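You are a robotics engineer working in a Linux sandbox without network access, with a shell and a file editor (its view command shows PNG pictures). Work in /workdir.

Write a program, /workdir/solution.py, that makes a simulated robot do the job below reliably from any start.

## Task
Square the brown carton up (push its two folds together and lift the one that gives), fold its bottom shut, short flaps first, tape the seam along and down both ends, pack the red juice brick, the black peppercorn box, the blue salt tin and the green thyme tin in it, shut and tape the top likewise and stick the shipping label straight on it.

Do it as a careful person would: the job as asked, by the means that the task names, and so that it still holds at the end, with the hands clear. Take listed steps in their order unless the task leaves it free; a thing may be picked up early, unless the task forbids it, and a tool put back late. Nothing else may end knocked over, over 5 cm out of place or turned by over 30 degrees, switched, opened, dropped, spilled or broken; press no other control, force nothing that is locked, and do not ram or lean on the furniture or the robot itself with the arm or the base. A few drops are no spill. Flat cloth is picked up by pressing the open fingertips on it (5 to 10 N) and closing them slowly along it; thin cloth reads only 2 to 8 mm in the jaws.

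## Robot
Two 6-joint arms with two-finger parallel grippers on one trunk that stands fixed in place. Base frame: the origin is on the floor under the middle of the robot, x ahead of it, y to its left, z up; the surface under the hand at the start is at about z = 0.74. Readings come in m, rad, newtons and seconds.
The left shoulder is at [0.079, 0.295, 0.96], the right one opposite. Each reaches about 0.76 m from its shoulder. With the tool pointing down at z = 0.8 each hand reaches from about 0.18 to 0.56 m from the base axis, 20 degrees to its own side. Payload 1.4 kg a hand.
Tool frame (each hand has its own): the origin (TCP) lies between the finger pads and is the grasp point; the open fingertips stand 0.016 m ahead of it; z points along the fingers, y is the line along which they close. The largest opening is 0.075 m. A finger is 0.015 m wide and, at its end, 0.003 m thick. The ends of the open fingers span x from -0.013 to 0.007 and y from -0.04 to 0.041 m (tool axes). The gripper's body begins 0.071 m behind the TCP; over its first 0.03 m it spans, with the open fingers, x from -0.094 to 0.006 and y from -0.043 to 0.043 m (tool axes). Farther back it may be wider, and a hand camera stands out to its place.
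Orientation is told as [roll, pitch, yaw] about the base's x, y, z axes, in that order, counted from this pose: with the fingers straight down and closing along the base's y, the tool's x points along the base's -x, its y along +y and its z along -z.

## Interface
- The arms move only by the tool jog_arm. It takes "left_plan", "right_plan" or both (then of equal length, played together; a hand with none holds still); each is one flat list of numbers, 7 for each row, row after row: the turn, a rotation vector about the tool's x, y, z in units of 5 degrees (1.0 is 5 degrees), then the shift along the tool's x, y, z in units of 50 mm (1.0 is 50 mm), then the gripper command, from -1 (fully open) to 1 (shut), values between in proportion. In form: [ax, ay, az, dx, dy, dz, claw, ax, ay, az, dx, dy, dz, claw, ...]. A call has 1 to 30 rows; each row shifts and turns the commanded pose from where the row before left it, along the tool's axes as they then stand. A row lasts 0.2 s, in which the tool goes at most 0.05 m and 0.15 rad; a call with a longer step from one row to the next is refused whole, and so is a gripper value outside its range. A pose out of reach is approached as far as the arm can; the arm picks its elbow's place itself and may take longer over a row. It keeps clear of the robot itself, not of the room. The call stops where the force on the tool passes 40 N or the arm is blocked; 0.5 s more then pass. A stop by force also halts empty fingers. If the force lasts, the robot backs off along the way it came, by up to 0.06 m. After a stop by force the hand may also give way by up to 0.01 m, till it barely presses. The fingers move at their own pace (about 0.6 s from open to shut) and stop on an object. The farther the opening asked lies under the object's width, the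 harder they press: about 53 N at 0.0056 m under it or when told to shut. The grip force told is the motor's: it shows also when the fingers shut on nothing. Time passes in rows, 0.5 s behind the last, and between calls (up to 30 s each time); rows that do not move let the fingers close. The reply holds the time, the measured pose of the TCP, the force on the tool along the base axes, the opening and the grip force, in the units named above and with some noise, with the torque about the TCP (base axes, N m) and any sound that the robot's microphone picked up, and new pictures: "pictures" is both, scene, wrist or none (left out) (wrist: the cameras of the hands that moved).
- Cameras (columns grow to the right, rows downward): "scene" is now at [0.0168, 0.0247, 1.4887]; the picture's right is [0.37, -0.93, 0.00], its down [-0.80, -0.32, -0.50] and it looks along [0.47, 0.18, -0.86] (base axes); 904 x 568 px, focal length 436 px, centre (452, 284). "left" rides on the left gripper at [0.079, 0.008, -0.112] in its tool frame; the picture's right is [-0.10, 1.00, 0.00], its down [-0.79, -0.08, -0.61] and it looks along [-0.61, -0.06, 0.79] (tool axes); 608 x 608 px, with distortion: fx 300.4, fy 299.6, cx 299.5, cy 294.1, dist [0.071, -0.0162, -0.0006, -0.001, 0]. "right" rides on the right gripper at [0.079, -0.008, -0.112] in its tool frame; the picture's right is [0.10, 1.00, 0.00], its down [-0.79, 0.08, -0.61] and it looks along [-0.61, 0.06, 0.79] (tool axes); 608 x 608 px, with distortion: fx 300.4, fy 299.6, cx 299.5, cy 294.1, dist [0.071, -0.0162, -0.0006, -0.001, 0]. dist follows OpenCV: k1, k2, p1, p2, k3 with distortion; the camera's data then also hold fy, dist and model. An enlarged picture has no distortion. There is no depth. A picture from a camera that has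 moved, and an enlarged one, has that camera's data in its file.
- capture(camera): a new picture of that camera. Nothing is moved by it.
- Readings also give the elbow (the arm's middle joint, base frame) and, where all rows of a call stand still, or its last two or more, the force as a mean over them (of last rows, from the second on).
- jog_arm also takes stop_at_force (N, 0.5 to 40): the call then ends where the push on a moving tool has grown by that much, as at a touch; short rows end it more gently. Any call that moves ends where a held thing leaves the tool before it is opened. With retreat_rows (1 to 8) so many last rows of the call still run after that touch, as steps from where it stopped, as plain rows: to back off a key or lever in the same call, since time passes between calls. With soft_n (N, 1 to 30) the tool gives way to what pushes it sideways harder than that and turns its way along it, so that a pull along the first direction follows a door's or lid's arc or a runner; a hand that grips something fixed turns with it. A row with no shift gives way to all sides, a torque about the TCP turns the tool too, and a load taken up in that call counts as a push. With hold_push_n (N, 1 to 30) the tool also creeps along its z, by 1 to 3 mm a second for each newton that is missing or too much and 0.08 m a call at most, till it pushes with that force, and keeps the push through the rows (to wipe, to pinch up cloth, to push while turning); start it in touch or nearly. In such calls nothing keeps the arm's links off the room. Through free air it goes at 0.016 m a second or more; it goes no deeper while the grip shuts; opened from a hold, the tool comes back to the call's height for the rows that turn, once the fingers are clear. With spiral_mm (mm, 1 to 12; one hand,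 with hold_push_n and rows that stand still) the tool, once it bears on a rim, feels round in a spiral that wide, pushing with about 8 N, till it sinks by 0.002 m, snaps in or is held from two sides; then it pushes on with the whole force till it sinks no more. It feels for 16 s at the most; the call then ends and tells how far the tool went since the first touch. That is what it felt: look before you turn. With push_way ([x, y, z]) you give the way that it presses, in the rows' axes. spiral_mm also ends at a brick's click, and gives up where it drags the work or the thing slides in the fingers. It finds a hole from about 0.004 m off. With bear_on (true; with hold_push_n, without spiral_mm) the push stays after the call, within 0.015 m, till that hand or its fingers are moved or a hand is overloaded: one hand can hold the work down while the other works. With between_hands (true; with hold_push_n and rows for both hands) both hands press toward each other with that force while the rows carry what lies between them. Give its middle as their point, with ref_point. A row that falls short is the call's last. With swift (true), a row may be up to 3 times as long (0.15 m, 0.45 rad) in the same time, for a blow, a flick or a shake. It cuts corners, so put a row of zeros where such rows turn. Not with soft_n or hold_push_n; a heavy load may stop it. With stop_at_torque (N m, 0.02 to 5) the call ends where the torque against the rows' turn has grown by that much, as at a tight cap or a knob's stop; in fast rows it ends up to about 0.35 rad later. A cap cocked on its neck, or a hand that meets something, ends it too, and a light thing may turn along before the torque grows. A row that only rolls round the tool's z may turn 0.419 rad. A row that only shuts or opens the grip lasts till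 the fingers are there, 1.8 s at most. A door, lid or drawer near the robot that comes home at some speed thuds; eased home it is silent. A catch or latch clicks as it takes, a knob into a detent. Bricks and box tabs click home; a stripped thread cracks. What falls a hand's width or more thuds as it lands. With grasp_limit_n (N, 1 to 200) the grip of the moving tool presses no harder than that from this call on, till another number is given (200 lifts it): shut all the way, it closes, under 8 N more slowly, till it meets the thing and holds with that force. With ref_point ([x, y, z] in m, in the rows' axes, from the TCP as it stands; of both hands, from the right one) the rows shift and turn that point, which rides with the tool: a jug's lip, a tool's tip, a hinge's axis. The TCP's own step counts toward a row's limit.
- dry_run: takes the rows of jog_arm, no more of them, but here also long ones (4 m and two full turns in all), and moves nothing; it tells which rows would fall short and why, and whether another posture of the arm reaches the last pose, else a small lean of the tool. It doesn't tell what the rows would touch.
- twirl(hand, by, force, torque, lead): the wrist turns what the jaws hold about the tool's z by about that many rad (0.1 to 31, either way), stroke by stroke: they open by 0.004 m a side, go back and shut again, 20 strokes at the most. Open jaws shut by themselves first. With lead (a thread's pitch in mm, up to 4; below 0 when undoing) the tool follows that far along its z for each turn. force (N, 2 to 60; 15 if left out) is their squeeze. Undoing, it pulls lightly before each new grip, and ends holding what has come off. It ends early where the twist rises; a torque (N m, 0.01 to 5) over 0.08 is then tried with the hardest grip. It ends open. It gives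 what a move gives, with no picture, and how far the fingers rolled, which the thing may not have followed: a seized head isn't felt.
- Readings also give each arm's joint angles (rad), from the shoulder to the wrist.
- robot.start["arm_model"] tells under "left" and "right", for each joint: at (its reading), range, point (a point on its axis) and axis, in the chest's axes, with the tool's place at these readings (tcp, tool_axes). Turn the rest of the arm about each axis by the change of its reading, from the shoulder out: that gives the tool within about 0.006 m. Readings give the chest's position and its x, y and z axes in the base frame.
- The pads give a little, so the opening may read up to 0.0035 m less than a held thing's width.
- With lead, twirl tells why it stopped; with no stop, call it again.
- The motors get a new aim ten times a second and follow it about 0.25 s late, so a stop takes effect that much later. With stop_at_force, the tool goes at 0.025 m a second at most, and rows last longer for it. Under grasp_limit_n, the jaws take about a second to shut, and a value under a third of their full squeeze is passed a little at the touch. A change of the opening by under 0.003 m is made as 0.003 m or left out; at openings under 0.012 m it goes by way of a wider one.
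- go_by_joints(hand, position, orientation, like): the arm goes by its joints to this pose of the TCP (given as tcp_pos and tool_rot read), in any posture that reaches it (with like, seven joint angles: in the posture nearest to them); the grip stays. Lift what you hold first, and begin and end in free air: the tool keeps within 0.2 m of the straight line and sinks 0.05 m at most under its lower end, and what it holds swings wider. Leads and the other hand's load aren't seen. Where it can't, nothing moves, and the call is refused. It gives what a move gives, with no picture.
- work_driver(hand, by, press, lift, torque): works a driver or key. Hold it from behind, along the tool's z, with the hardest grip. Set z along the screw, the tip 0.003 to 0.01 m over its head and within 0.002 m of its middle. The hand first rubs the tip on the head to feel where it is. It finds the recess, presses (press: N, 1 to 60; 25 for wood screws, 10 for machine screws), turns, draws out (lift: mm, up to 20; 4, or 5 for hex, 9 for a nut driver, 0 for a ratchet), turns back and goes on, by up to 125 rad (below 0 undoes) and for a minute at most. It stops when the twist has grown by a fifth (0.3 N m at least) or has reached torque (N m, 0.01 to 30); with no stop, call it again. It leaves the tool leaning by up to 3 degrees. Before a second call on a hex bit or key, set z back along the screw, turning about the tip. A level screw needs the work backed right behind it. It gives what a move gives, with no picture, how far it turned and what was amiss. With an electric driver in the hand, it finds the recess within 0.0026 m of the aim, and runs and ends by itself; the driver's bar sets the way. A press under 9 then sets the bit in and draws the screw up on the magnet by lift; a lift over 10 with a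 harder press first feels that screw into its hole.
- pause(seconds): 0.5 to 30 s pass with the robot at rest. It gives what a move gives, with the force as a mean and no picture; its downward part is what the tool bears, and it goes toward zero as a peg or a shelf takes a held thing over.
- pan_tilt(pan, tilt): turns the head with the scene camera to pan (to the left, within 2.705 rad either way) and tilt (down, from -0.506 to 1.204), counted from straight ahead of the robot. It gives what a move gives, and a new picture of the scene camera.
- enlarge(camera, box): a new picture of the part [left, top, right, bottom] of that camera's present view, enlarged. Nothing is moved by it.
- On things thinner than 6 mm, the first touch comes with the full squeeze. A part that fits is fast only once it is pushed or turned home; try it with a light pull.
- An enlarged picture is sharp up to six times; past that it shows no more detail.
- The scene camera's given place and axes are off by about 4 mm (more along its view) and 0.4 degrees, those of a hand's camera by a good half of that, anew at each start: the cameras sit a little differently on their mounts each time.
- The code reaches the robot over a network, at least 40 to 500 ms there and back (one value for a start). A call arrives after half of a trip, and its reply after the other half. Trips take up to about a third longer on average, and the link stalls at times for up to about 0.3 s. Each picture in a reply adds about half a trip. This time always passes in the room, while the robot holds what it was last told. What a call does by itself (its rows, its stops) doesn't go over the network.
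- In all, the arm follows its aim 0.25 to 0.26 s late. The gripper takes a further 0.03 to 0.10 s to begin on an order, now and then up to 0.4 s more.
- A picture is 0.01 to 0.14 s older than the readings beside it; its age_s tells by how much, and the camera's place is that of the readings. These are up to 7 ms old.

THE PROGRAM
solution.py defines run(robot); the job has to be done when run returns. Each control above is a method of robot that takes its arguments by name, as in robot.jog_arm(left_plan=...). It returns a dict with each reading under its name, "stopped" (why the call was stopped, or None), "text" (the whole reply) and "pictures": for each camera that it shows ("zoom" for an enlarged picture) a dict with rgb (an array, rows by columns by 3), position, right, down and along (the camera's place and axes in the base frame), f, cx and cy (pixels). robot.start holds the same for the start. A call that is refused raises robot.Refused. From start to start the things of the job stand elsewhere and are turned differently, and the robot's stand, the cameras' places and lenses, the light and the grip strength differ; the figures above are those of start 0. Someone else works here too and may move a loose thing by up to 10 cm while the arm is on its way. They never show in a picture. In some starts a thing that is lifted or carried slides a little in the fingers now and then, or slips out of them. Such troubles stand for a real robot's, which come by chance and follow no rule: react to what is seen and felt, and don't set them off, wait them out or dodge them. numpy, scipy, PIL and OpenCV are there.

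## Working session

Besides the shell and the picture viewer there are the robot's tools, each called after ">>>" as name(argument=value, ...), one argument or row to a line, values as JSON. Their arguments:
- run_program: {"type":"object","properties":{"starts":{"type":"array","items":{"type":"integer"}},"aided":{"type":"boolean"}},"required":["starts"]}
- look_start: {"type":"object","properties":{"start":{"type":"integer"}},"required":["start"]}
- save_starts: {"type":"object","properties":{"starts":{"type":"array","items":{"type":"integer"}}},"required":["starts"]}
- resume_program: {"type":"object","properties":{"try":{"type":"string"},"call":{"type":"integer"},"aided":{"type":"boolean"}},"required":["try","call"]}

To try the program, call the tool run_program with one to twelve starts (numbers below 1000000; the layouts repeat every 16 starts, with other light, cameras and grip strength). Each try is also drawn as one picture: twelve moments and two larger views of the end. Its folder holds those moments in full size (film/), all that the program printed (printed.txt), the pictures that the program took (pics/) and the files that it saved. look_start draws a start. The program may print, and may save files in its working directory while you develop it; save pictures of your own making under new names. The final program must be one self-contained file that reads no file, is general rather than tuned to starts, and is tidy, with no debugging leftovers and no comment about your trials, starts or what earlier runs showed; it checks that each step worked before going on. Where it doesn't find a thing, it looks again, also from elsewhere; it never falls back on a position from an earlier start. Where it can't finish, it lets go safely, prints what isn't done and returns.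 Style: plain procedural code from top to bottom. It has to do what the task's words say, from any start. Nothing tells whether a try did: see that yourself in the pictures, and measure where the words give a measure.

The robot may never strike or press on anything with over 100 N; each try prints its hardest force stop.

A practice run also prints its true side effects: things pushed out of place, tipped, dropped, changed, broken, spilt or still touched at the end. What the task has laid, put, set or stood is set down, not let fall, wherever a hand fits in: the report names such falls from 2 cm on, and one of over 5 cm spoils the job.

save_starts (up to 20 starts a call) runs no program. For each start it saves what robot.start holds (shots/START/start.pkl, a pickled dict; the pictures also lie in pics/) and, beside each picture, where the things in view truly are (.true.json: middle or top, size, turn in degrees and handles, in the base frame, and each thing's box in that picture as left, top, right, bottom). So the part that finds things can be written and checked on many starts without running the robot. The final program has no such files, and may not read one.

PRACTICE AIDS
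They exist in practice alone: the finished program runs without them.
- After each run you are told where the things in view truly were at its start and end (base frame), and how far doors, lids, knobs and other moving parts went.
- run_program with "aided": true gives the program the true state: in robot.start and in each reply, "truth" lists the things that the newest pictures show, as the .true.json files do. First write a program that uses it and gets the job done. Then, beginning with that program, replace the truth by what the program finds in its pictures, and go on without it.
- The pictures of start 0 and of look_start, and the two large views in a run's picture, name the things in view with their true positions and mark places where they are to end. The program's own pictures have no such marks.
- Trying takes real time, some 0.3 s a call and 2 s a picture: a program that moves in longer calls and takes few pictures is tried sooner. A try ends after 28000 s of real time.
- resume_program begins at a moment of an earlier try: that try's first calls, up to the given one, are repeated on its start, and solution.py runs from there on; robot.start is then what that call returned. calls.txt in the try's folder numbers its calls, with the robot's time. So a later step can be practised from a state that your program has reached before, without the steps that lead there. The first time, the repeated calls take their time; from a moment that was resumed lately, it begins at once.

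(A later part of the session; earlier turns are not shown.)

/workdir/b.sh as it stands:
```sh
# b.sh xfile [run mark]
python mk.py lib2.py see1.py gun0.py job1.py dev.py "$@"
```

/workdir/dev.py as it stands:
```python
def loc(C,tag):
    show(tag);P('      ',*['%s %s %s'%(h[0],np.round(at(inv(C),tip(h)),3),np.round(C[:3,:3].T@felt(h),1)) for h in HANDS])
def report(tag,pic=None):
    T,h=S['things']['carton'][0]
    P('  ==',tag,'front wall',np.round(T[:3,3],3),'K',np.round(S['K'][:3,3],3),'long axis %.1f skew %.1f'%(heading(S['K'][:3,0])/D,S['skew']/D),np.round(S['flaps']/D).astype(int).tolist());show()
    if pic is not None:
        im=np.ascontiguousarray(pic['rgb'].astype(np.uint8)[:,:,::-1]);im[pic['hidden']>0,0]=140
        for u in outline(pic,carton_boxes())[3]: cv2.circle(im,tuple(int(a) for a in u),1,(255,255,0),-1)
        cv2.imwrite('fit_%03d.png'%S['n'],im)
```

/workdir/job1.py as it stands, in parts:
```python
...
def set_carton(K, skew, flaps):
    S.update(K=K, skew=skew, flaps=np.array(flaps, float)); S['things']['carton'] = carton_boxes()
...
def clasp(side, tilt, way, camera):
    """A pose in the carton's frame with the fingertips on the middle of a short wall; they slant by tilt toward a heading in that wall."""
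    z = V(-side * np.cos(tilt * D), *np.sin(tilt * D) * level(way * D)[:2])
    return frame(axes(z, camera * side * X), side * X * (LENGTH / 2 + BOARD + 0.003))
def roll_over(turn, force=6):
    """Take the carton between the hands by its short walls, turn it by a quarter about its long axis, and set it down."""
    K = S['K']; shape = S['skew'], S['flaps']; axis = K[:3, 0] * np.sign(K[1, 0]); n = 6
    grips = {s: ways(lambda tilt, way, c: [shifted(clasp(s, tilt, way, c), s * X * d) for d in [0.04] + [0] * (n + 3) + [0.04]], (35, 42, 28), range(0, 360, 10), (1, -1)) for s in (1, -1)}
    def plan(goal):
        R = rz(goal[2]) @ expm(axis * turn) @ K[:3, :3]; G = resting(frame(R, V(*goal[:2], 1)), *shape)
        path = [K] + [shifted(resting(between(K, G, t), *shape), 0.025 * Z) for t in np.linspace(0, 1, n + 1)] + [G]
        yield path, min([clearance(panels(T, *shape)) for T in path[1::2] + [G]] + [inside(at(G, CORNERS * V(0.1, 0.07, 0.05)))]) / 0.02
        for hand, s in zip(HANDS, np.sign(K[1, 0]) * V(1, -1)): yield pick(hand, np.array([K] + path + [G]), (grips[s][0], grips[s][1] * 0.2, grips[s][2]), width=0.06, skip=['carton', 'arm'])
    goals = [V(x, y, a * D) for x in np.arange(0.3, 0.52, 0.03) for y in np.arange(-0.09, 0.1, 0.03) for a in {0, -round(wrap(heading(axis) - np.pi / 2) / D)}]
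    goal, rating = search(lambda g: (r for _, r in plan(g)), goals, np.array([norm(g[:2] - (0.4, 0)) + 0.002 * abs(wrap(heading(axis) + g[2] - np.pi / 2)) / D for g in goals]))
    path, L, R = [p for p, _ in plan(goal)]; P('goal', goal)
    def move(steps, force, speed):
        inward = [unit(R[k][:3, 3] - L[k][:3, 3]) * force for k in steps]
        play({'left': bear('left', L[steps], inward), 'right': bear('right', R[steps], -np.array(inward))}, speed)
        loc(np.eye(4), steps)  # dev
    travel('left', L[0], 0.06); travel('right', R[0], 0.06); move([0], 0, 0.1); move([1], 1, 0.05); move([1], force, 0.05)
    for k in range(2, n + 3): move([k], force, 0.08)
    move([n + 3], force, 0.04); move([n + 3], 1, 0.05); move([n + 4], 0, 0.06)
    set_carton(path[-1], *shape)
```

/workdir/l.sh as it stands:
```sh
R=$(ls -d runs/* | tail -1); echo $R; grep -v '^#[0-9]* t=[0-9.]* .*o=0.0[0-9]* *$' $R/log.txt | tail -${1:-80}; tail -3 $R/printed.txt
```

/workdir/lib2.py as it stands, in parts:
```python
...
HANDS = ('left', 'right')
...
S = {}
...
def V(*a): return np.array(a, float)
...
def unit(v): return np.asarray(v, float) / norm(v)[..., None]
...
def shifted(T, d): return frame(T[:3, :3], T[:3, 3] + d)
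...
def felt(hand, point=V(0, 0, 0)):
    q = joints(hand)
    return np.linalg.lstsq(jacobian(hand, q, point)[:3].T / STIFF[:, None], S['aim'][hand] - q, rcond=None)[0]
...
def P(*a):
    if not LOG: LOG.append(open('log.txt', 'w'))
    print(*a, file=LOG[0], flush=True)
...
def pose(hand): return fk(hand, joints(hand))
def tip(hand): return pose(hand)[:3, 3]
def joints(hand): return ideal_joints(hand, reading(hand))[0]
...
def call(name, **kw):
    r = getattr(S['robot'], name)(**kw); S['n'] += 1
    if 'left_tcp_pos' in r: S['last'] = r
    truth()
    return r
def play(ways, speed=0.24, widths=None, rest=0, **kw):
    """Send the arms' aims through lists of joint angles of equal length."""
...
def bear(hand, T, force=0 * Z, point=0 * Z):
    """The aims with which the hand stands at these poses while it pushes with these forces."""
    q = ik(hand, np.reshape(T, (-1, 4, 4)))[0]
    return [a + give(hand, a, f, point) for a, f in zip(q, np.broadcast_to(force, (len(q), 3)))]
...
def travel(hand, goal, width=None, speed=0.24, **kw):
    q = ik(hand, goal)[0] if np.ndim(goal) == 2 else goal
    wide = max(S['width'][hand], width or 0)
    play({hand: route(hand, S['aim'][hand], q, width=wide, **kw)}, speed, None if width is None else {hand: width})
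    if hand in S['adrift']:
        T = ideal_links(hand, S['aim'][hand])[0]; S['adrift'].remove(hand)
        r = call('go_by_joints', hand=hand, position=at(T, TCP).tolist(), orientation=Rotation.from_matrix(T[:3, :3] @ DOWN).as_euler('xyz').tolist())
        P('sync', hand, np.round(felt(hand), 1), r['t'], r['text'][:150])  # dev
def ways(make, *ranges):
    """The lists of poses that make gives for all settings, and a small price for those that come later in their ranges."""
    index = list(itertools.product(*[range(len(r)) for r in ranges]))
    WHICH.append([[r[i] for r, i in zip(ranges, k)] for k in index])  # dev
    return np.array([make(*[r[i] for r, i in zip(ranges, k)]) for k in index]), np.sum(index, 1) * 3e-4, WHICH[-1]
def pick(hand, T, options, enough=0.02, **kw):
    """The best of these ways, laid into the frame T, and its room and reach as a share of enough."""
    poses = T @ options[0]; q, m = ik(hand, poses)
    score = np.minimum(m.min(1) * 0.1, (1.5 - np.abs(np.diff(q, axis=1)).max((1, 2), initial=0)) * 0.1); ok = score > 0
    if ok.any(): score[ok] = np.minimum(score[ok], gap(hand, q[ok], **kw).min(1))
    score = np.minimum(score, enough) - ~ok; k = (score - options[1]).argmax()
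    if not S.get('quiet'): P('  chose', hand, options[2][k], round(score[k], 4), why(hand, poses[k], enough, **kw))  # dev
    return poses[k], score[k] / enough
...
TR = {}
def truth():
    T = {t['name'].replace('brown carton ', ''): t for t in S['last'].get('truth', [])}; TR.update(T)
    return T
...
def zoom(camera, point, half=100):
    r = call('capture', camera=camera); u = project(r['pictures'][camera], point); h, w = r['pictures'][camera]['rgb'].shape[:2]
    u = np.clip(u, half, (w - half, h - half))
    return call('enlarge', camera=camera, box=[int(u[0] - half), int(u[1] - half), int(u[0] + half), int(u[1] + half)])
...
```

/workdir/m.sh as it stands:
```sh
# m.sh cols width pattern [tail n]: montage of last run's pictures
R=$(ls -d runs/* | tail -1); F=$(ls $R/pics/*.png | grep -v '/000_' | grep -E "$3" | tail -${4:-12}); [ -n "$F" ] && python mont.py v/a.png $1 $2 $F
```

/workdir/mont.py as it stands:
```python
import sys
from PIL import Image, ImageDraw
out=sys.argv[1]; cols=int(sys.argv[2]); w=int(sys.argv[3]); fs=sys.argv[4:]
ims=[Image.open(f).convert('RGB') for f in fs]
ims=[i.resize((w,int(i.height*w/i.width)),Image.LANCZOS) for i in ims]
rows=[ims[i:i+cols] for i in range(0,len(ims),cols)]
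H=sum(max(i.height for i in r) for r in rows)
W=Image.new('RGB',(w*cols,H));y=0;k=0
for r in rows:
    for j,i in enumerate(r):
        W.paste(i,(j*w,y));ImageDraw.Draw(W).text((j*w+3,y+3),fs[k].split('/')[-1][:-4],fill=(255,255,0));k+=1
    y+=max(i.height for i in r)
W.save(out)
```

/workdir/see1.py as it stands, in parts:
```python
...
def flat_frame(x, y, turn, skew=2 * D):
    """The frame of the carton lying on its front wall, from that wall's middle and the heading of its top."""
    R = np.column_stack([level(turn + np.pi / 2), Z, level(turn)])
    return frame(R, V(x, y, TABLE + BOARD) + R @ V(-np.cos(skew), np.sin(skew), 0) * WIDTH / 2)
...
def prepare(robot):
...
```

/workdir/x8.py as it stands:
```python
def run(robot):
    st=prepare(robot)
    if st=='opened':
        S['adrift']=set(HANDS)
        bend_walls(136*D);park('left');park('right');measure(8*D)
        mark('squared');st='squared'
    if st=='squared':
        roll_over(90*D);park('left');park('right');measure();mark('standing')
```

View /workdir/v/a.png

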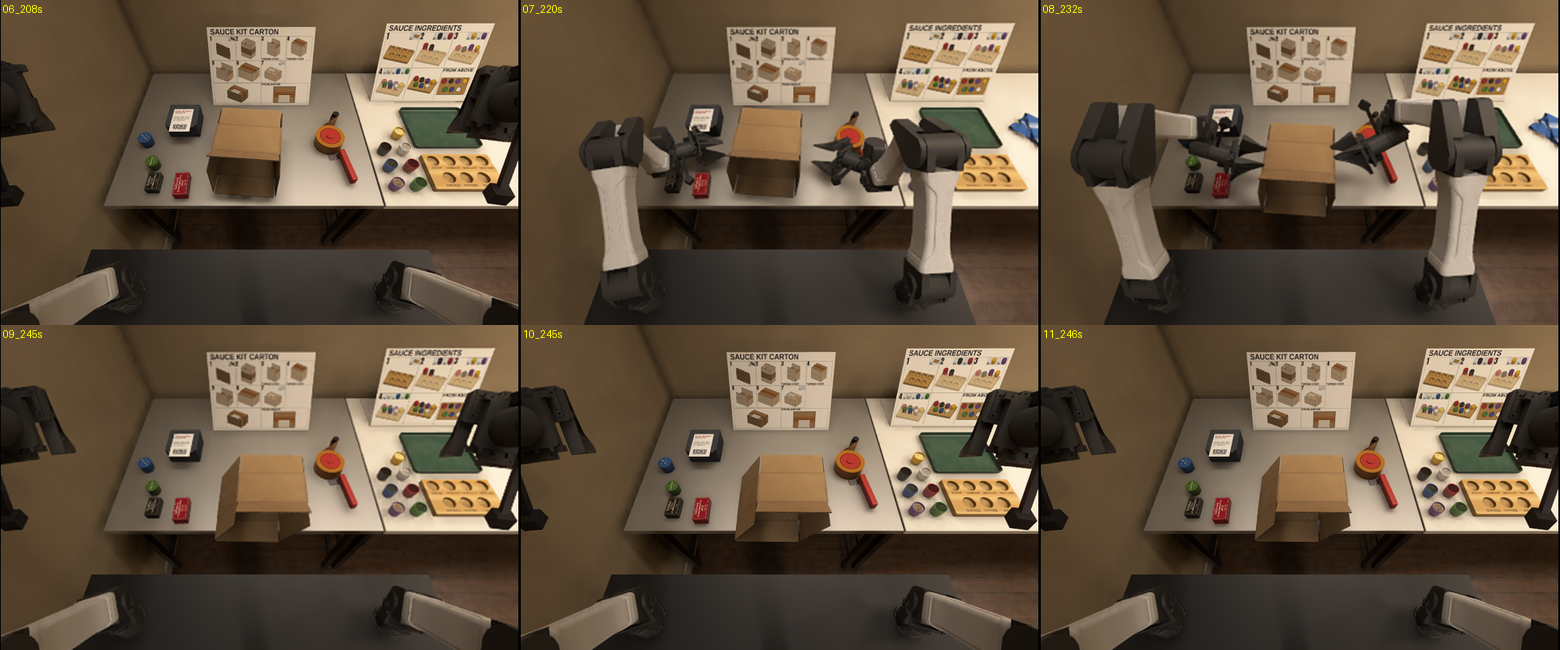

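```bash
cd /workdir && sed -i 's/def roll_over(turn, force=6)/def roll_over(turn, force=11)/' job1.py && sh b.sh x8.py 040 squared
```

```text
runs/040_start6 call 135
```

>>> resume_program(
  try="040_start6",
  call=135,
  aided=true,
)

```text
start 6: the program ran to its end; ended at 246 s after 19 calls; force stops 0; side effects: none; picture: runs/041_start6/film.png
truly, at the start (base frame, m): brown carton middle [0.505, 0.1, 0.742], turned -90.0 degrees; red juice brick middle [0.398, 0.269, 0.758], turned 2.0 degrees; brown carton inside top [0.458, 0.1, 0.818], turned -90.0 degrees; black peppercorn box middle [0.41, 0.37, 0.755], turned 0.0 degrees; blue salt tin middle [0.594, 0.443, 0.76], turned -133.0 degrees; green thyme tin middle [0.488, 0.39, 0.759], turned -179.0 degrees; shipping label middle [0.65, 0.3, 0.815], turned -90.0 degrees; brown carton back bottom flap middle [0.414, -0.05, 0.751], turned to 0.0 degrees (shut 90.0, open 0.0); brown carton front bottom flap middle [0.414, 0.1, 0.742], turned to 0.0 degrees (shut 90.0, open 0.0); brown carton left bottom flap middle [0.418, 0.13, 0.748], turned to 0.0 degrees (shut 90.0, open 0.0); brown carton right bottom flap middle [0.418, -0.08, 0.744], turned to -0.0 degrees (shut 90.0, open 0.0); brown carton back wall middle [0.505, -0.05, 0.751], turned to 178.0 degrees (shut 90.0, open 0.0); brown carton left wall middle [0.505, 0.13, 0.748], turned to 2.0 degrees (shut 90.0, open 0.0); brown carton back top flap middle [0.596, -0.05, 0.751], turned to 0.0 degrees (shut 90.0, open 0.0); brown carton left top flap middle [0.592, 0.13, 0.748], turned to 0.0 degrees (shut 90.0, open 0.0); brown carton front top flap middle [0.596, 0.1, 0.742], turned to 0.0 degrees (shut 90.0, open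 0.0)
truly, at the end (base frame, m): brown carton middle [0.429, 0.03, 0.742], turned -95.0 degrees; red juice brick middle [0.398, 0.269, 0.758], turned 2.0 degrees; black peppercorn box middle [0.41, 0.37, 0.755], turned 0.0 degrees; blue salt tin middle [0.594, 0.443, 0.76], turned -133.0 degrees; green thyme tin middle [0.488, 0.39, 0.759], turned -179.0 degrees; shipping label middle [0.65, 0.3, 0.815], turned -90.0 degrees; purple shallot pot middle [0.4, -0.47, 0.76], turned 90.0 degrees; brown carton back bottom flap middle [0.34, -0.04, 0.898], turned to -40.6 degrees (shut 90.0, open 0.0); blue thyme pot middle [0.475, -0.47, 0.76], turned 90.0 degrees; green chives pot middle [0.4, -0.545, 0.76], turned 90.0 degrees; brown carton right bottom flap middle [0.329, -0.107, 0.806], turned to -0.5 degrees (shut 90.0, open 0.0); brown carton back wall middle [0.422, -0.048, 0.873], turned to 121.6 degrees (shut 90.0, open 0.0); brown carton right wall middle [0.416, -0.115, 0.807], turned to 58.4 degrees (shut 90.0, open 0.0); brown carton left bottom flap middle [0.348, 0.105, 0.809], turned to 0.1 degrees (shut 90.0, open 0.0)
truly, parts that move: brown carton back bottom flap turns from 90 (shut) to 0 (open) degrees: 0 at the start, -41.4 to 0 on the way, -40.6 at the end; brown carton front bottom flap turns from 90 (shut) to 0 (open) degrees: 0 at the start, 0 to 0.1 on the way, 0.1 at the end; brown carton left bottom flap turns from 90 (shut) to 0 (open) degrees: 0 at the start, 0 to 0.1 on the way, 0.1 at the end; brown carton right bottom flap turns from 90 (shut) to 0 (open) degrees: -0 at the start, -0.8 to -0 on the way, -0.5 at the end; brown carton back wall turns from 90 (shut) to 0 (open) degrees: 178 at the start, 45 to 178 on the way, 121.6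 at the end; brown carton left wall turns from 90 (shut) to 0 (open) degrees: 2 at the start, 2 to 135 on the way, 50 at the end; brown carton back top flap turns from 90 (shut) to 0 (open) degrees: 0 at the start, 0 to 0.1 on the way, 0.1 at the end; brown carton left top flap turns from 90 (shut) to 0 (open) degrees: 0 at the start, 0 to 0 on the way, 0 at the end
```

```bash
cd /workdir && sh l.sh 110 | cut -c1-200
```

```text
runs/041_start6
  search 0.78 price 0.02
  chose left [28, 100, -1] 0.0155 {'reach': ((0.19), 0, [0.2, 1.1, 1.8, -0.9, -1.3, -1.4]), 'table': ((0.019), 1), 'red juice brick': ((0.02), 1), 'green thyme tin': ((0.016), 0)}
  chose right [35, 120, -1] 0.0191 {'reach': ((0.19), 10, [-0.1, 0.9, 1.5, 1.3, 1.0, 1.4]), 'table': ((0.02), 1)}
goal [0.42   0.     0.0873]
   T [0] ([0.496, 0.044, 0.742], -95.0, 0) lw:88 rw:88
       l [0.511 0.193 0.818] [-0.9 -0.  -0.4] r [ 0.49  -0.112  0.823] [-0.3  0.3  0.3]
   T [1] ([0.496, 0.043, 0.742], -95.0, 0) bbf:-41 lw:89 rw:89
       l [0.508 0.152 0.823] [-0.1 -0.9 -0.5] r [ 0.484 -0.069  0.821] [ 0.7  1.8 -0.4]
   T [1] ([0.496, 0.042, 0.742], -94.0, 0) bbf:-41 lw:89 rw:89
       l [0.505 0.15  0.823] [ -1.2 -10.1  -2. ] r [ 0.483 -0.066  0.822] [ 0.9 10.2 -0.2]
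   T [2] ([0.491, 0.042, 0.757], -94.0, 1) bbf:-41 lw:90 rw:90
       l [0.502 0.15  0.839] [ -1.  -10.3  -1.1] r [ 0.482 -0.066  0.839] [0.3 9.1 0.1]
   T [3] ([0.483, 0.028, 0.765], -96.0, 13) bbf:-41 lw:106 rw:106
       l [0.488 0.141 0.871] [-0.8 -9.5 -1.2] r [ 0.47  -0.07   0.869] [-0.6  6.9  0.4]
   T [4] ([0.457, 0.01, 0.778], -103.0, 20) bbf:-41 lw:119 rw:119
       l [0.471 0.127 0.897] [-1.6 -5.5 -1.2] r [ 0.448 -0.065  0.899] [-0.   2.4  0.9]
   T [5] ([0.429, -0.018, 0.742], -95.0, 0) bbf:-41 lw:94 rw:94
       l [0.446 0.11  0.907] [-0.9 -0.4  0.1] r [ 0.438 -0.067  0.917] [-0.4 -1.4  1.1]
   T [6] ([0.429, -0.018, 0.742], -95.0, 0) bbf:-41 lw:88 rw:88
       l [0.434 0.103 0.918] [-0.1  0.  -0.2] r [ 0.431 -0.073  0.931] [ 0.2 -0.2  0.6]
   T [7] ([0.429, -0.018, 0.742], -95.0, 0) bbf:-41 lw:88 rw:88
       l [0.423 0.098 0.921] [-0.3 -0.9 -0.7] r [ 0.423 -0.08   0.924] [-0.2 -0.7  0.7]
   T [8] ([0.429, -0.018, 0.742], -95.0, 0) bbf:-41 lw:88 rw:88
       l [0.411 0.092 0.907] [-0.2 -0.6 -0.7] r [ 0.427 -0.085  0.929] [-1.3 -0.6 -3. ]
   T [9] ([0.429, -0.018, 0.743], -95.0, 1) bbf:-41 lw:89 rw:89
       l [0.413 0.092 0.886] [ 0.8 -1.7 -1.3] r [ 0.431 -0.083  0.93 ] [ 2.2  2.2 -8.6]
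   T [9] ([0.429, -0.018, 0.745], -95.0, 4) bbf:-41 lw:82 rw:82
       l [0.419 0.107 0.873] [-0.3  1.3 -0.4] r [ 0.438 -0.099  0.928] [  0.2   0.1 -10.3]
   T [10] ([0.429, 0.028, 0.76], -95.0, 10) bbf:-41 lw:50 rw:50
       l [0.42  0.149 0.871] [-0.6  1.4  0. ] r [ 0.421 -0.147  0.874] [-0.  -2.  -0.9]
  == measured 0.11 front wall [ 0.316 -0.002  0.869] K [ 0.393 -0.007  0.869] long axis 85.5 skew 90.7 [[-2, 6, -41, -10], [2, 1, -1, 0]]
   T  ([0.429, 0.03, 0.742], -95.0, 0) bbf:-41 rw:58
MARK standing 154
```

```bash
cd /workdir && cat > x9.py <<'E'
def run(robot):
    st=prepare(robot);old=loc
    def more(C,tag):
        old(C,tag)
        for h in HANDS: P('        ',h,'z',np.round(pose(h)[:3,2],2),'y',np.round(pose(h)[:3,1],2),'q',np.round(joints(h),2),'dq',np.round((S['aim'][h]-joints(h))/D,1))
        if tag[0]>=2: zoom('scene',V(0.47,0.04,0.85),130)
        if tag[0]==4: raise SystemExit
    globals()['loc']=more
    try: roll_over(90*D)
    except SystemExit: pass
E
sh b.sh x9.py 040 squared
```

```text
runs/040_start6 call 135
```

>>> resume_program(
  try="040_start6",
  call=135,
  aided=true,
)

```text
start 6: the program ran to its end; ended at 229 s after 14 calls; force stops 0; side effects: kit carton right is still touched; kit carton left is still touched; picture: runs/042_start6/film.png
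truly, at the start (base frame, m): brown carton middle [0.505, 0.1, 0.742], turned -90.0 degrees; red juice brick middle [0.398, 0.269, 0.758], turned 2.0 degrees; brown carton inside top [0.458, 0.1, 0.818], turned -90.0 degrees; black peppercorn box middle [0.41, 0.37, 0.755], turned 0.0 degrees; blue salt tin middle [0.594, 0.443, 0.76], turned -133.0 degrees; green thyme tin middle [0.488, 0.39, 0.759], turned -179.0 degrees; shipping label middle [0.65, 0.3, 0.815], turned -90.0 degrees; brown carton back bottom flap middle [0.414, -0.05, 0.751], turned to 0.0 degrees (shut 90.0, open 0.0); brown carton front bottom flap middle [0.414, 0.1, 0.742], turned to 0.0 degrees (shut 90.0, open 0.0); brown carton left bottom flap middle [0.418, 0.13, 0.748], turned to 0.0 degrees (shut 90.0, open 0.0); brown carton right bottom flap middle [0.418, -0.08, 0.744], turned to -0.0 degrees (shut 90.0, open 0.0); brown carton back wall middle [0.505, -0.05, 0.751], turned to 178.0 degrees (shut 90.0, open 0.0); brown carton left wall middle [0.505, 0.13, 0.748], turned to 2.0 degrees (shut 90.0, open 0.0); brown carton back top flap middle [0.596, -0.05, 0.751], turned to 0.0 degrees (shut 90.0, open 0.0); brown carton left top flap middle [0.592, 0.13, 0.748], turned to 0.0 degrees (shut 90.0, open 0.0); brown carton front top flap middle [0.596, 0.1, 0.742], turned to 0.0 degrees (shut 90.0, open 0.0)
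truly, at the end (base frame, m): brown carton middle [0.452, 0.007, 0.777], turned -104.0 degrees; red juice brick middle [0.398, 0.269, 0.758], turned 2.0 degrees; black peppercorn box middle [0.41, 0.37, 0.755], turned 0.0 degrees; blue salt tin middle [0.594, 0.443, 0.76], turned -133.0 degrees; green thyme tin middle [0.488, 0.39, 0.759], turned -179.0 degrees; shipping label middle [0.65, 0.3, 0.815], turned -90.0 degrees; brown carton left wall middle [0.48, 0.117, 0.888], turned to 120.2 degrees (shut 90.0, open 0.0); brown carton left bottom flap middle [0.396, 0.139, 0.888], turned to 0.0 degrees (shut 90.0, open 0.0); brown carton right wall middle [0.43, -0.078, 0.818], turned to 120.2 degrees (shut 90.0, open 0.0); brown carton left top flap middle [0.565, 0.095, 0.888], turned to 0.0 degrees (shut 90.0, open 0.0); brown carton back wall middle [0.458, 0.032, 0.928], turned to 59.8 degrees (shut 90.0, open 0.0); brown carton right top flap middle [0.515, -0.1, 0.817], turned to 0.2 degrees (shut 90.0, open 0.0); brown carton right bottom flap middle [0.345, -0.056, 0.817], turned to -0.5 degrees (shut 90.0, open 0.0); brown carton back top flap middle [0.547, 0.009, 0.928], turned to 0.0 degrees (shut 90.0, open 0.0); brown carton back bottom flap middle [0.377, 0.044, 0.952], turned to -41.0 degrees (shut 90.0, open 0.0); brown carton front bottom flap middle [0.363, 0.03, 0.778], turned to 1.0 degrees (shut 90.0, open 0.0)
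truly, parts that move: brown carton back bottom flap turns from 90 (shut) to 0 (open) degrees: 0 at the start, -41.2 to 0 on the way, -41 at the end; brown carton front bottom flap turns from 90 (shut) to 0 (open) degrees: 0 at the start, 0 to 1 on the way, 1 at the end; brown carton left bottom flap turns from 90 (shut) to 0 (open) degrees: 0 at the start, 0 to 0 on the way, 0 at the end; brown carton right bottom flap turns from 90 (shut) to 0 (open) degrees: -0 at the start, -0.5 to -0 on the way, -0.5 at the end; brown carton back wall turns from 90 (shut) to 0 (open) degrees: 178 at the start, 59.8 to 178 on the way, 59.8 at the end; brown carton left wall turns from 90 (shut) to 0 (open) degrees: 2 at the start, 2 to 120.2 on the way, 120.2 at the end; brown carton back top flap turns from 90 (shut) to 0 (open) degrees: 0 at the start, 0 to 0 on the way, 0 at the end; brown carton left top flap turns from 90 (shut) to 0 (open) degrees: 0 at the start, 0 to 0 on the way, 0 at the end
```

```bash
cd /workdir && sh l.sh 110 | cut -c1-200; sh m.sh 3 520 zoom
```

```text
runs/042_start6
  search 0.78 price 0.02
  chose left [28, 100, -1] 0.0155 {'reach': ((0.19), 0, [0.2, 1.1, 1.8, -0.9, -1.3, -1.4]), 'table': ((0.019), 1), 'red juice brick': ((0.02), 1), 'green thyme tin': ((0.016), 0)}
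  chose right [35, 120, -1] 0.0191 {'reach': ((0.19), 10, [-0.1, 0.9, 1.5, 1.3, 1.0, 1.4]), 'table': ((0.02), 1)}
goal [0.42   0.     0.0873]
   T [0] ([0.496, 0.044, 0.742], -95.0, 0) lw:88 rw:88
       l [0.511 0.193 0.818] [-0.9 -0.  -0.4] r [ 0.488 -0.111  0.822] [-0.5 -0.1  0.6]
         left z [ 0.4  -0.91 -0.09] y [-0.18  0.01 -0.98] q [ 0.18  1.09  1.83 -0.92 -1.33 -1.39] dq [-0.1  0.2 -0.5  0.5 -0.8  0.5]
         right z [ 0.57  0.77 -0.29] y [ 0.49 -0.04  0.87] q [ 0.04  0.86  2.28 -1.16  0.87  1.66] dq [ 0.1  0.7  0.2 -0.6  0.6  0.4]
   T [1] ([0.496, 0.043, 0.742], -95.0, 0) bbf:-41 lw:89 rw:89
       l [0.508 0.152 0.823] [-0.  -0.9 -0.4] r [ 0.485 -0.069  0.821] [ 1.   1.7 -0.1]
         left z [ 0.38 -0.92 -0.08] y [-0.16  0.02 -0.99] q [ 0.09  1.1   1.86 -1.08 -1.26 -1.49] dq [-0.3  0.5  0.3  0.  -0.  -0.1]
         right z [ 0.55  0.78 -0.29] y [ 0.5  -0.04  0.86] q [ 0.16  0.88  2.27 -1.2   0.79  1.73] dq [ 0.2  0.7 -0.5 -0.5 -0.1  0.1]
   T [1] ([0.496, 0.042, 0.742], -95.0, 0) bbf:-41 lw:90 rw:90
       l [0.506 0.15  0.823] [ -0.9 -10.   -1.3] r [ 0.483 -0.066  0.822] [ 1.2 10.4 -0.2]
         left z [ 0.37 -0.92 -0.07] y [-0.16  0.01 -0.99] q [ 0.09  1.1   1.86 -1.09 -1.27 -1.5 ] dq [-3.4  0.4  0.6  0.9 -2.2  0.4]
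         right z [ 0.55  0.79 -0.28] y [ 0.5  -0.04  0.87] q [ 0.16  0.88  2.26 -1.21  0.79  1.74] dq [ 2.7  0.3 -1.1 -1.1  3.5 -0.1]
   T [2] ([0.491, 0.042, 0.755], -94.0, 2) bbf:-41 lw:91 rw:91
       l [0.503 0.15  0.839] [ -0.9 -10.2  -0.6] r [ 0.482 -0.066  0.839] [ 0.7  9.5 -0. ]
         left z [ 0.37 -0.92 -0.08] y [-0.18  0.01 -0.98] q [ 0.09  1.03  1.9  -1.04 -1.27 -1.5 ] dq [-3.4 -1.   0.5  1.3 -2.4  0.4]
         right z [ 0.55  0.79 -0.29] y [ 0.51 -0.04  0.86] q [ 0.16  0.8   2.29 -1.14  0.79  1.74] dq [ 2.7 -1.3 -0.8 -0.5  3.6 -0.2]
   T [3] ([0.484, 0.032, 0.765], -95.0, 13) bbf:-41 lw:105 rw:105
       l [0.488 0.141 0.872] [-1.3 -9.3 -2.3] r [ 0.47  -0.069  0.869] [-1.6  5.7  0.3]
         left z [ 0.34 -0.93 -0.17] y [-0.41  0.01 -0.91] q [ 0.07  0.84  1.97 -0.63 -1.25 -1.46] dq [-3.1 -0.9  0.5  2.5 -1.2  0.9]
         right z [ 0.45  0.8  -0.41] y [ 0.7  -0.03  0.71] q [ 0.15  0.58  2.28 -0.7   0.84  1.77] dq [ 2.  -1.2 -1.   0.6  3.9 -0.1]
   T [4] ([0.452, 0.008, 0.777], -104.0, 20) bbf:-41 lw:120 rw:120
       l [0.469 0.127 0.895] [-0.3 -6.2 -0.5] r [ 0.448 -0.063  0.9  ] [0.2 1.5 0.4]
         left z [ 0.26 -0.93 -0.26] y [-0.65  0.03 -0.76] q [ 0.03  0.7   1.96 -0.19 -1.22 -1.44] dq [-2.  -1.1  0.7  0.7 -0.5  0. ]
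         right z [ 0.26  0.84 -0.47] y [0.87 0.01 0.5 ] q [ 0.15  0.46  2.17 -0.21  0.96  1.77] dq [ 0.7 -1.  -0.7 -0.   0.5  0.7]
```

View /workdir/v/a.png

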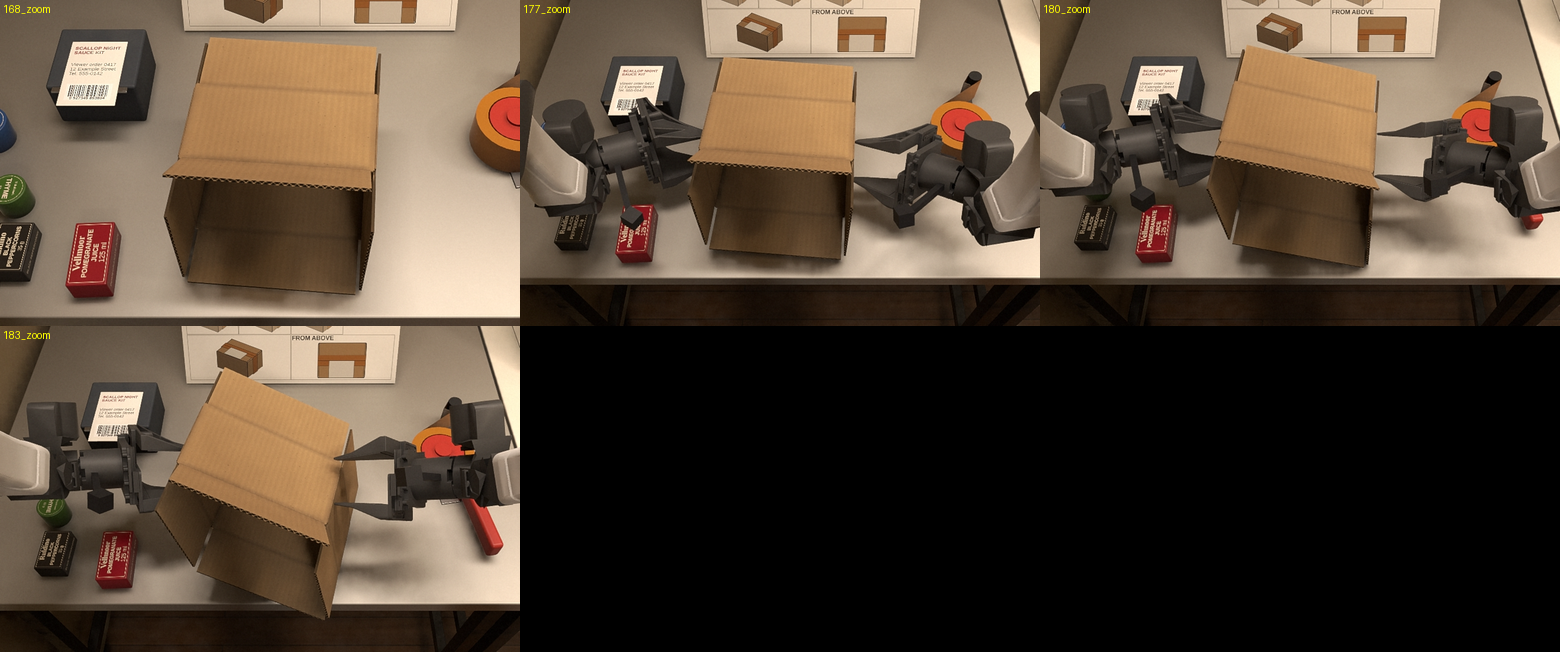

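```bash
cd /workdir && sed -i 's/def roll_over(turn, force=11)/def roll_over(turn, force=8)/; s/(35, 42, 28), range(0, 360, 10), (1, -1))/(22, 26), range(0, 360, 10), (-1,))/' job1.py && sh b.sh x8.py 040 squared
```

```text
runs/040_start6 call 135
```

>>> resume_program(
  try="040_start6",
  call=135,
  aided=true,
)

```text
start 6: the program ran to its end; ended at 246 s after 19 calls; force stops 0; side effects: none; picture: runs/043_start6/film.png
truly, at the start (base frame, m): brown carton middle [0.505, 0.1, 0.742], turned -90.0 degrees; red juice brick middle [0.398, 0.269, 0.758], turned 2.0 degrees; brown carton inside top [0.458, 0.1, 0.818], turned -90.0 degrees; black peppercorn box middle [0.41, 0.37, 0.755], turned 0.0 degrees; blue salt tin middle [0.594, 0.443, 0.76], turned -133.0 degrees; green thyme tin middle [0.488, 0.39, 0.759], turned -179.0 degrees; shipping label middle [0.65, 0.3, 0.815], turned -90.0 degrees; brown carton back bottom flap middle [0.414, -0.05, 0.751], turned to 0.0 degrees (shut 90.0, open 0.0); brown carton front bottom flap middle [0.414, 0.1, 0.742], turned to 0.0 degrees (shut 90.0, open 0.0); brown carton left bottom flap middle [0.418, 0.13, 0.748], turned to 0.0 degrees (shut 90.0, open 0.0); brown carton right bottom flap middle [0.418, -0.08, 0.744], turned to -0.0 degrees (shut 90.0, open 0.0); brown carton back wall middle [0.505, -0.05, 0.751], turned to 178.0 degrees (shut 90.0, open 0.0); brown carton left wall middle [0.505, 0.13, 0.748], turned to 2.0 degrees (shut 90.0, open 0.0); brown carton back top flap middle [0.596, -0.05, 0.751], turned to 0.0 degrees (shut 90.0, open 0.0); brown carton left top flap middle [0.592, 0.13, 0.748], turned to 0.0 degrees (shut 90.0, open 0.0); brown carton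 front top flap middle [0.596, 0.1, 0.742], turned to 0.0 degrees (shut 90.0, open 0.0)
truly, at the end (base frame, m): brown carton middle [0.412, 0.039, 0.742], turned -94.0 degrees; red juice brick middle [0.398, 0.269, 0.758], turned 2.0 degrees; black peppercorn box middle [0.41, 0.37, 0.755], turned 0.0 degrees; blue salt tin middle [0.594, 0.443, 0.76], turned -133.0 degrees; green thyme tin middle [0.488, 0.39, 0.759], turned -179.0 degrees; shipping label middle [0.65, 0.3, 0.815], turned -90.0 degrees; purple shallot pot middle [0.4, -0.47, 0.76], turned 90.0 degrees; brown carton back bottom flap middle [0.323, -0.033, 0.898], turned to -40.0 degrees (shut 90.0, open 0.0); blue thyme pot middle [0.475, -0.47, 0.76], turned 90.0 degrees; green chives pot middle [0.4, -0.545, 0.76], turned 90.0 degrees; brown carton right bottom flap middle [0.313, -0.1, 0.806], turned to -0.5 degrees (shut 90.0, open 0.0); brown carton left bottom flap middle [0.33, 0.113, 0.809], turned to 0.0 degrees (shut 90.0, open 0.0); brown carton right wall middle [0.4, -0.107, 0.807], turned to 58.4 degrees (shut 90.0, open 0.0); brown carton back wall middle [0.406, -0.039, 0.873], turned to 121.6 degrees (shut 90.0, open 0.0)
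truly, parts that move: brown carton back bottom flap turns from 90 (shut) to 0 (open) degrees: 0 at the start, -41.2 to 0 on the way, -40 at the end; brown carton front bottom flap turns from 90 (shut) to 0 (open) degrees: 0 at the start, 0 to 0.1 on the way, 0.1 at the end; brown carton left bottom flap turns from 90 (shut) to 0 (open) degrees: 0 at the start, 0 to 0 on the way, 0 at the end; brown carton right bottom flap turns from 90 (shut) to 0 (open) degrees: -0 at the start, -0.5 to -0 on the way, -0.5 at the end; brown carton back wall turns from 90 (shut) to 0 (open) degrees: 178 at the start, 70.3 to 178 on the way, 121.6 at the end; brown carton left wall turns from 90 (shut) to 0 (open) degrees: 2 at the start, 2 to 109.7 on the way, 52.2 at the end; brown carton back top flap turns from 90 (shut) to 0 (open) degrees: 0 at the start, 0 to 0.1 on the way, 0.1 at the end; brown carton left top flap turns from 90 (shut) to 0 (open) degrees: 0 at the start, 0 to 0 on the way, 0 at the end
```

```bash
cd /workdir && sh l.sh 110 | cut -c1-200
```

```text
runs/043_start6
  search 0.67 price 0.02
  chose left [26, 100, -1] 0.0144 {'reach': ((0.16), 0, [0.2, 1.1, 1.8, -0.8, -1.4, -1.3]), 'table': ((0.018), 1), 'green thyme tin': ((0.014), 0)}
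  chose right [26, 110, -1] 0.0133 {'reach': ((0.15), 1, [0.1, 1.0, 2.1, -1.4, 1.0, 1.7]), 'table': ((0.014), 1), 'red tape gun': ((0.013), 0)}
goal [0.42   0.     0.0873]
   T [0] ([0.496, 0.044, 0.742], -95.0, 0) lw:88 rw:88
       l [0.511 0.194 0.818] [-0.8 -0.3 -0.4] r [ 0.484 -0.111  0.82 ] [ 0.5  1.2 -0.4]
   T [1] ([0.496, 0.043, 0.742], -95.0, 0) bbf:-41 lw:88 rw:88
       l [0.507 0.152 0.823] [ 0.1 -0.9 -0.3] r [ 0.486 -0.069  0.821] [0.5 0.8 0.7]
   T [1] ([0.496, 0.041, 0.742], -94.0, 0) lw:90 rw:90
       l [0.506 0.15  0.823] [-0.8 -7.  -1.7] r [ 0.485 -0.067  0.821] [0.7 6.8 0.2]
   T [2] ([0.492, 0.041, 0.758], -94.0, 1) lw:90 rw:90
       l [0.503 0.15  0.839] [-0.7 -7.2 -1.2] r [ 0.483 -0.067  0.838] [0.6 6.7 0.3]
   T [3] ([0.459, 0.038, 0.788], -92.0, 16) bbf:-41 lw:90 rw:90
       l [0.488 0.145 0.867] [ 0.1 -8.3 -0.5] r [ 0.474 -0.072  0.865] [-0.6  4.4  1. ]
   T [4] ([0.423, 0.031, 0.812], -95.0, 30) bbf:-41 lw:96 rw:96
       l [0.476 0.138 0.892] [-0.6 -7.4 -0.6] r [ 0.461 -0.079  0.89 ] [-1.6  3.5  0.2]
   T [5] ([0.424, 0.009, 0.771], -96.0, 16) bbf:-40 lw:110 rw:110
       l [0.454 0.121 0.905] [-1.3 -2.2  0.1] r [ 0.447 -0.084  0.906] [-0.6  3.3  0.5]
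   T [6] ([0.411, -0.01, 0.742], -95.0, 0) bbf:-40 lw:89 rw:89
       l [0.438 0.11  0.913] [-1.   0.1 -0. ] r [ 0.434 -0.084  0.917] [-1.  -0.2  0.6]
   T [7] ([0.411, -0.01, 0.742], -95.0, 0) bbf:-40 lw:88 rw:88
       l [0.425 0.105 0.917] [ 0.1 -1.3 -0.8] r [ 0.423 -0.089  0.916] [-0.3 -0.9  0.7]
   T [8] ([0.411, -0.01, 0.742], -95.0, 0) bbf:-40 lw:86 rw:86
       l [0.413 0.098 0.903] [ 0.2 -1.2 -0.8] r [ 0.426 -0.095  0.922] [-1.6 -0.7 -2.9]
   T [9] ([0.411, -0.01, 0.743], -95.0, 2) bbf:-40 lw:87 rw:87
       l [0.415 0.098 0.881] [ 1.6 -2.1 -1.4] r [ 0.431 -0.094  0.921] [-0.8 -0.3 -7.1]
   T [9] ([0.411, -0.01, 0.746], -95.0, 4) bbf:-40 lw:83 rw:83
       l [0.419 0.108 0.874] [ 0.1  0.6 -0.6] r [ 0.437 -0.106  0.919] [-0.1  0.2 -8.7]
   T [10] ([0.411, 0.036, 0.763], -94.0, 12) bbf:-40 lw:54 rw:54
       l [0.419 0.149 0.872] [-1.5  1.8  0.1] r [ 0.423 -0.149  0.874] [-0.3 -1.1 -1.5]
  == measured 0.15 front wall [ 0.311 -0.004  0.869] K [ 0.388 -0.008  0.869] long axis 87.9 skew 89.1 [[-1, 8, -41, -4], [2, 1, -1, 0]]
   T  ([0.412, 0.039, 0.742], -94.0, 0) bbf:-40 rw:58
MARK standing 154
```

```bash
cd /workdir && cat > x9.py <<'E'
def run(robot):
    st=prepare(robot)
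    for tilt,cam,force,w in ((20,-1,8,0.06),(20,-1,14,0.06),(20,-1,5,0.06),(26,1,8,0.06),(20,-1,8,0.0)):
        c=TR['brown carton'];K=flat_frame(*c['centre'][:2],(c['yaw']+90)*D,89*D);set_carton(K,89*D,S['flaps'])
        g={}
        for hand,s in zip(HANDS,(1,-1)):
            o=ways(lambda way:[shifted(clasp(s,tilt,way,cam),s*X*d+Y*z) for d,z in ((0.03,0),(0,0),(0,0.04))],range(90,160,10))
            g[hand]=pick(hand,K,o,width=w,skip=['carton','arm'])[0]
        L,R=g['left'],g['right']
        def move(k,f,speed):
            n=unit(R[k][:3,3]-L[k][:3,3])*f
            play({'left':bear('left',L[k],n),'right':bear('right',R[k],-n)},speed)
        def say(tag):
            c=TR['brown carton'];P('  ',tag,'t %.1f'%S['last']['t'],c['centre'],c['yaw'],c['tilt'],'tips',np.round(tip('left'),3),np.round(tip('right'),3),np.round(felt('left'),1),np.round(felt('right'),1))
        P('==',tilt,cam,force,w)
        travel('left',L[0],w);travel('right',R[0],w);move(1,1,0.05);move(1,force,0.05);say('held');move(2,force,0.08);say('up')
        for i in range(3): call('pause',seconds=1);truth();say('wait')
        move(1,force,0.04);say('down');move(1,1,0.05);move(0,0,0.05);call('capture',camera='scene')
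E
sh b.sh x9.py 040 squared
```

```text
runs/040_start6 call 135
```

>>> resume_program(
  try="040_start6",
  call=135,
  aided=true,
)

```text
start 6: the program ran to its end; ended at 319 s after 60 calls; force stops 0; side effects: none; picture: runs/044_start6/film.png
truly, at the start (base frame, m): brown carton middle [0.505, 0.1, 0.742], turned -90.0 degrees; red juice brick middle [0.398, 0.269, 0.758], turned 2.0 degrees; brown carton inside top [0.458, 0.1, 0.818], turned -90.0 degrees; black peppercorn box middle [0.41, 0.37, 0.755], turned 0.0 degrees; blue salt tin middle [0.594, 0.443, 0.76], turned -133.0 degrees; green thyme tin middle [0.488, 0.39, 0.759], turned -179.0 degrees; shipping label middle [0.65, 0.3, 0.815], turned -90.0 degrees; brown carton back bottom flap middle [0.414, -0.05, 0.751], turned to 0.0 degrees (shut 90.0, open 0.0); brown carton front bottom flap middle [0.414, 0.1, 0.742], turned to 0.0 degrees (shut 90.0, open 0.0); brown carton left bottom flap middle [0.418, 0.13, 0.748], turned to 0.0 degrees (shut 90.0, open 0.0); brown carton right bottom flap middle [0.418, -0.08, 0.744], turned to -0.0 degrees (shut 90.0, open 0.0); brown carton back wall middle [0.505, -0.05, 0.751], turned to 178.0 degrees (shut 90.0, open 0.0); brown carton left wall middle [0.505, 0.13, 0.748], turned to 2.0 degrees (shut 90.0, open 0.0); brown carton back top flap middle [0.596, -0.05, 0.751], turned to 0.0 degrees (shut 90.0, open 0.0); brown carton left top flap middle [0.592, 0.13, 0.748], turned to 0.0 degrees (shut 90.0, open 0.0); brown carton front top flap middle [0.596, 0.1, 0.742], turned to 0.0 degrees (shut 90.0, open 0.0)
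truly, at the end (base frame, m): brown carton middle [0.497, 0.037, 0.742], turned -94.0 degrees; red juice brick middle [0.398, 0.269, 0.758], turned 2.0 degrees; brown carton inside top [0.45, 0.04, 0.818], turned -94.0 degrees; black peppercorn box middle [0.41, 0.37, 0.755], turned 0.0 degrees; blue salt tin middle [0.594, 0.443, 0.76], turned -133.0 degrees; green thyme tin middle [0.488, 0.39, 0.759], turned -179.0 degrees; shipping label middle [0.65, 0.3, 0.815], turned -90.0 degrees; brown carton left wall middle [0.504, 0.141, 0.819], turned to 87.6 degrees (shut 90.0, open 0.0); brown carton right wall middle [0.489, -0.073, 0.819], turned to 87.6 degrees (shut 90.0, open 0.0); brown carton left bottom flap middle [0.417, 0.147, 0.819], turned to 0.0 degrees (shut 90.0, open 0.0); brown carton right bottom flap middle [0.402, -0.067, 0.818], turned to -0.5 degrees (shut 90.0, open 0.0); brown carton right top flap middle [0.576, -0.079, 0.818], turned to 0.2 degrees (shut 90.0, open 0.0); brown carton left top flap middle [0.591, 0.134, 0.819], turned to 0.0 degrees (shut 90.0, open 0.0); brown carton back wall middle [0.496, 0.031, 0.895], turned to 92.4 degrees (shut 90.0, open 0.0); red tape gun middle [0.554, -0.281, 0.769], turned 10.0 degrees; brown carton front bottom flap middle [0.406, 0.043, 0.742], turned to 0.1 degrees (shut 90.0, open 0.0)
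truly, parts that move: brown carton back bottom flap turns from 90 (shut) to 0 (open) degrees: 0 at the start, -41.2 to 0 on the way, -41.2 at the end; brown carton front bottom flap turns from 90 (shut) to 0 (open) degrees: 0 at the start, 0 to 0.1 on the way, 0.1 at the end; brown carton left bottom flap turns from 90 (shut) to 0 (open) degrees: 0 at the start, 0 to 0 on the way, 0 at the end; brown carton right bottom flap turns from 90 (shut) to 0 (open) degrees: -0 at the start, -0.5 to -0 on the way, -0.5 at the end; brown carton back wall turns from 90 (shut) to 0 (open) degrees: 178 at the start, 80.3 to 178 on the way, 92.4 at the end; brown carton left wall turns from 90 (shut) to 0 (open) degrees: 2 at the start, 2 to 99.7 on the way, 87.6 at the end; brown carton back top flap turns from 90 (shut) to 0 (open) degrees: 0 at the start, 0 to 0 on the way, 0 at the end; brown carton left top flap turns from 90 (shut) to 0 (open) degrees: 0 at the start, 0 to 0 on the way, 0 at the end
```

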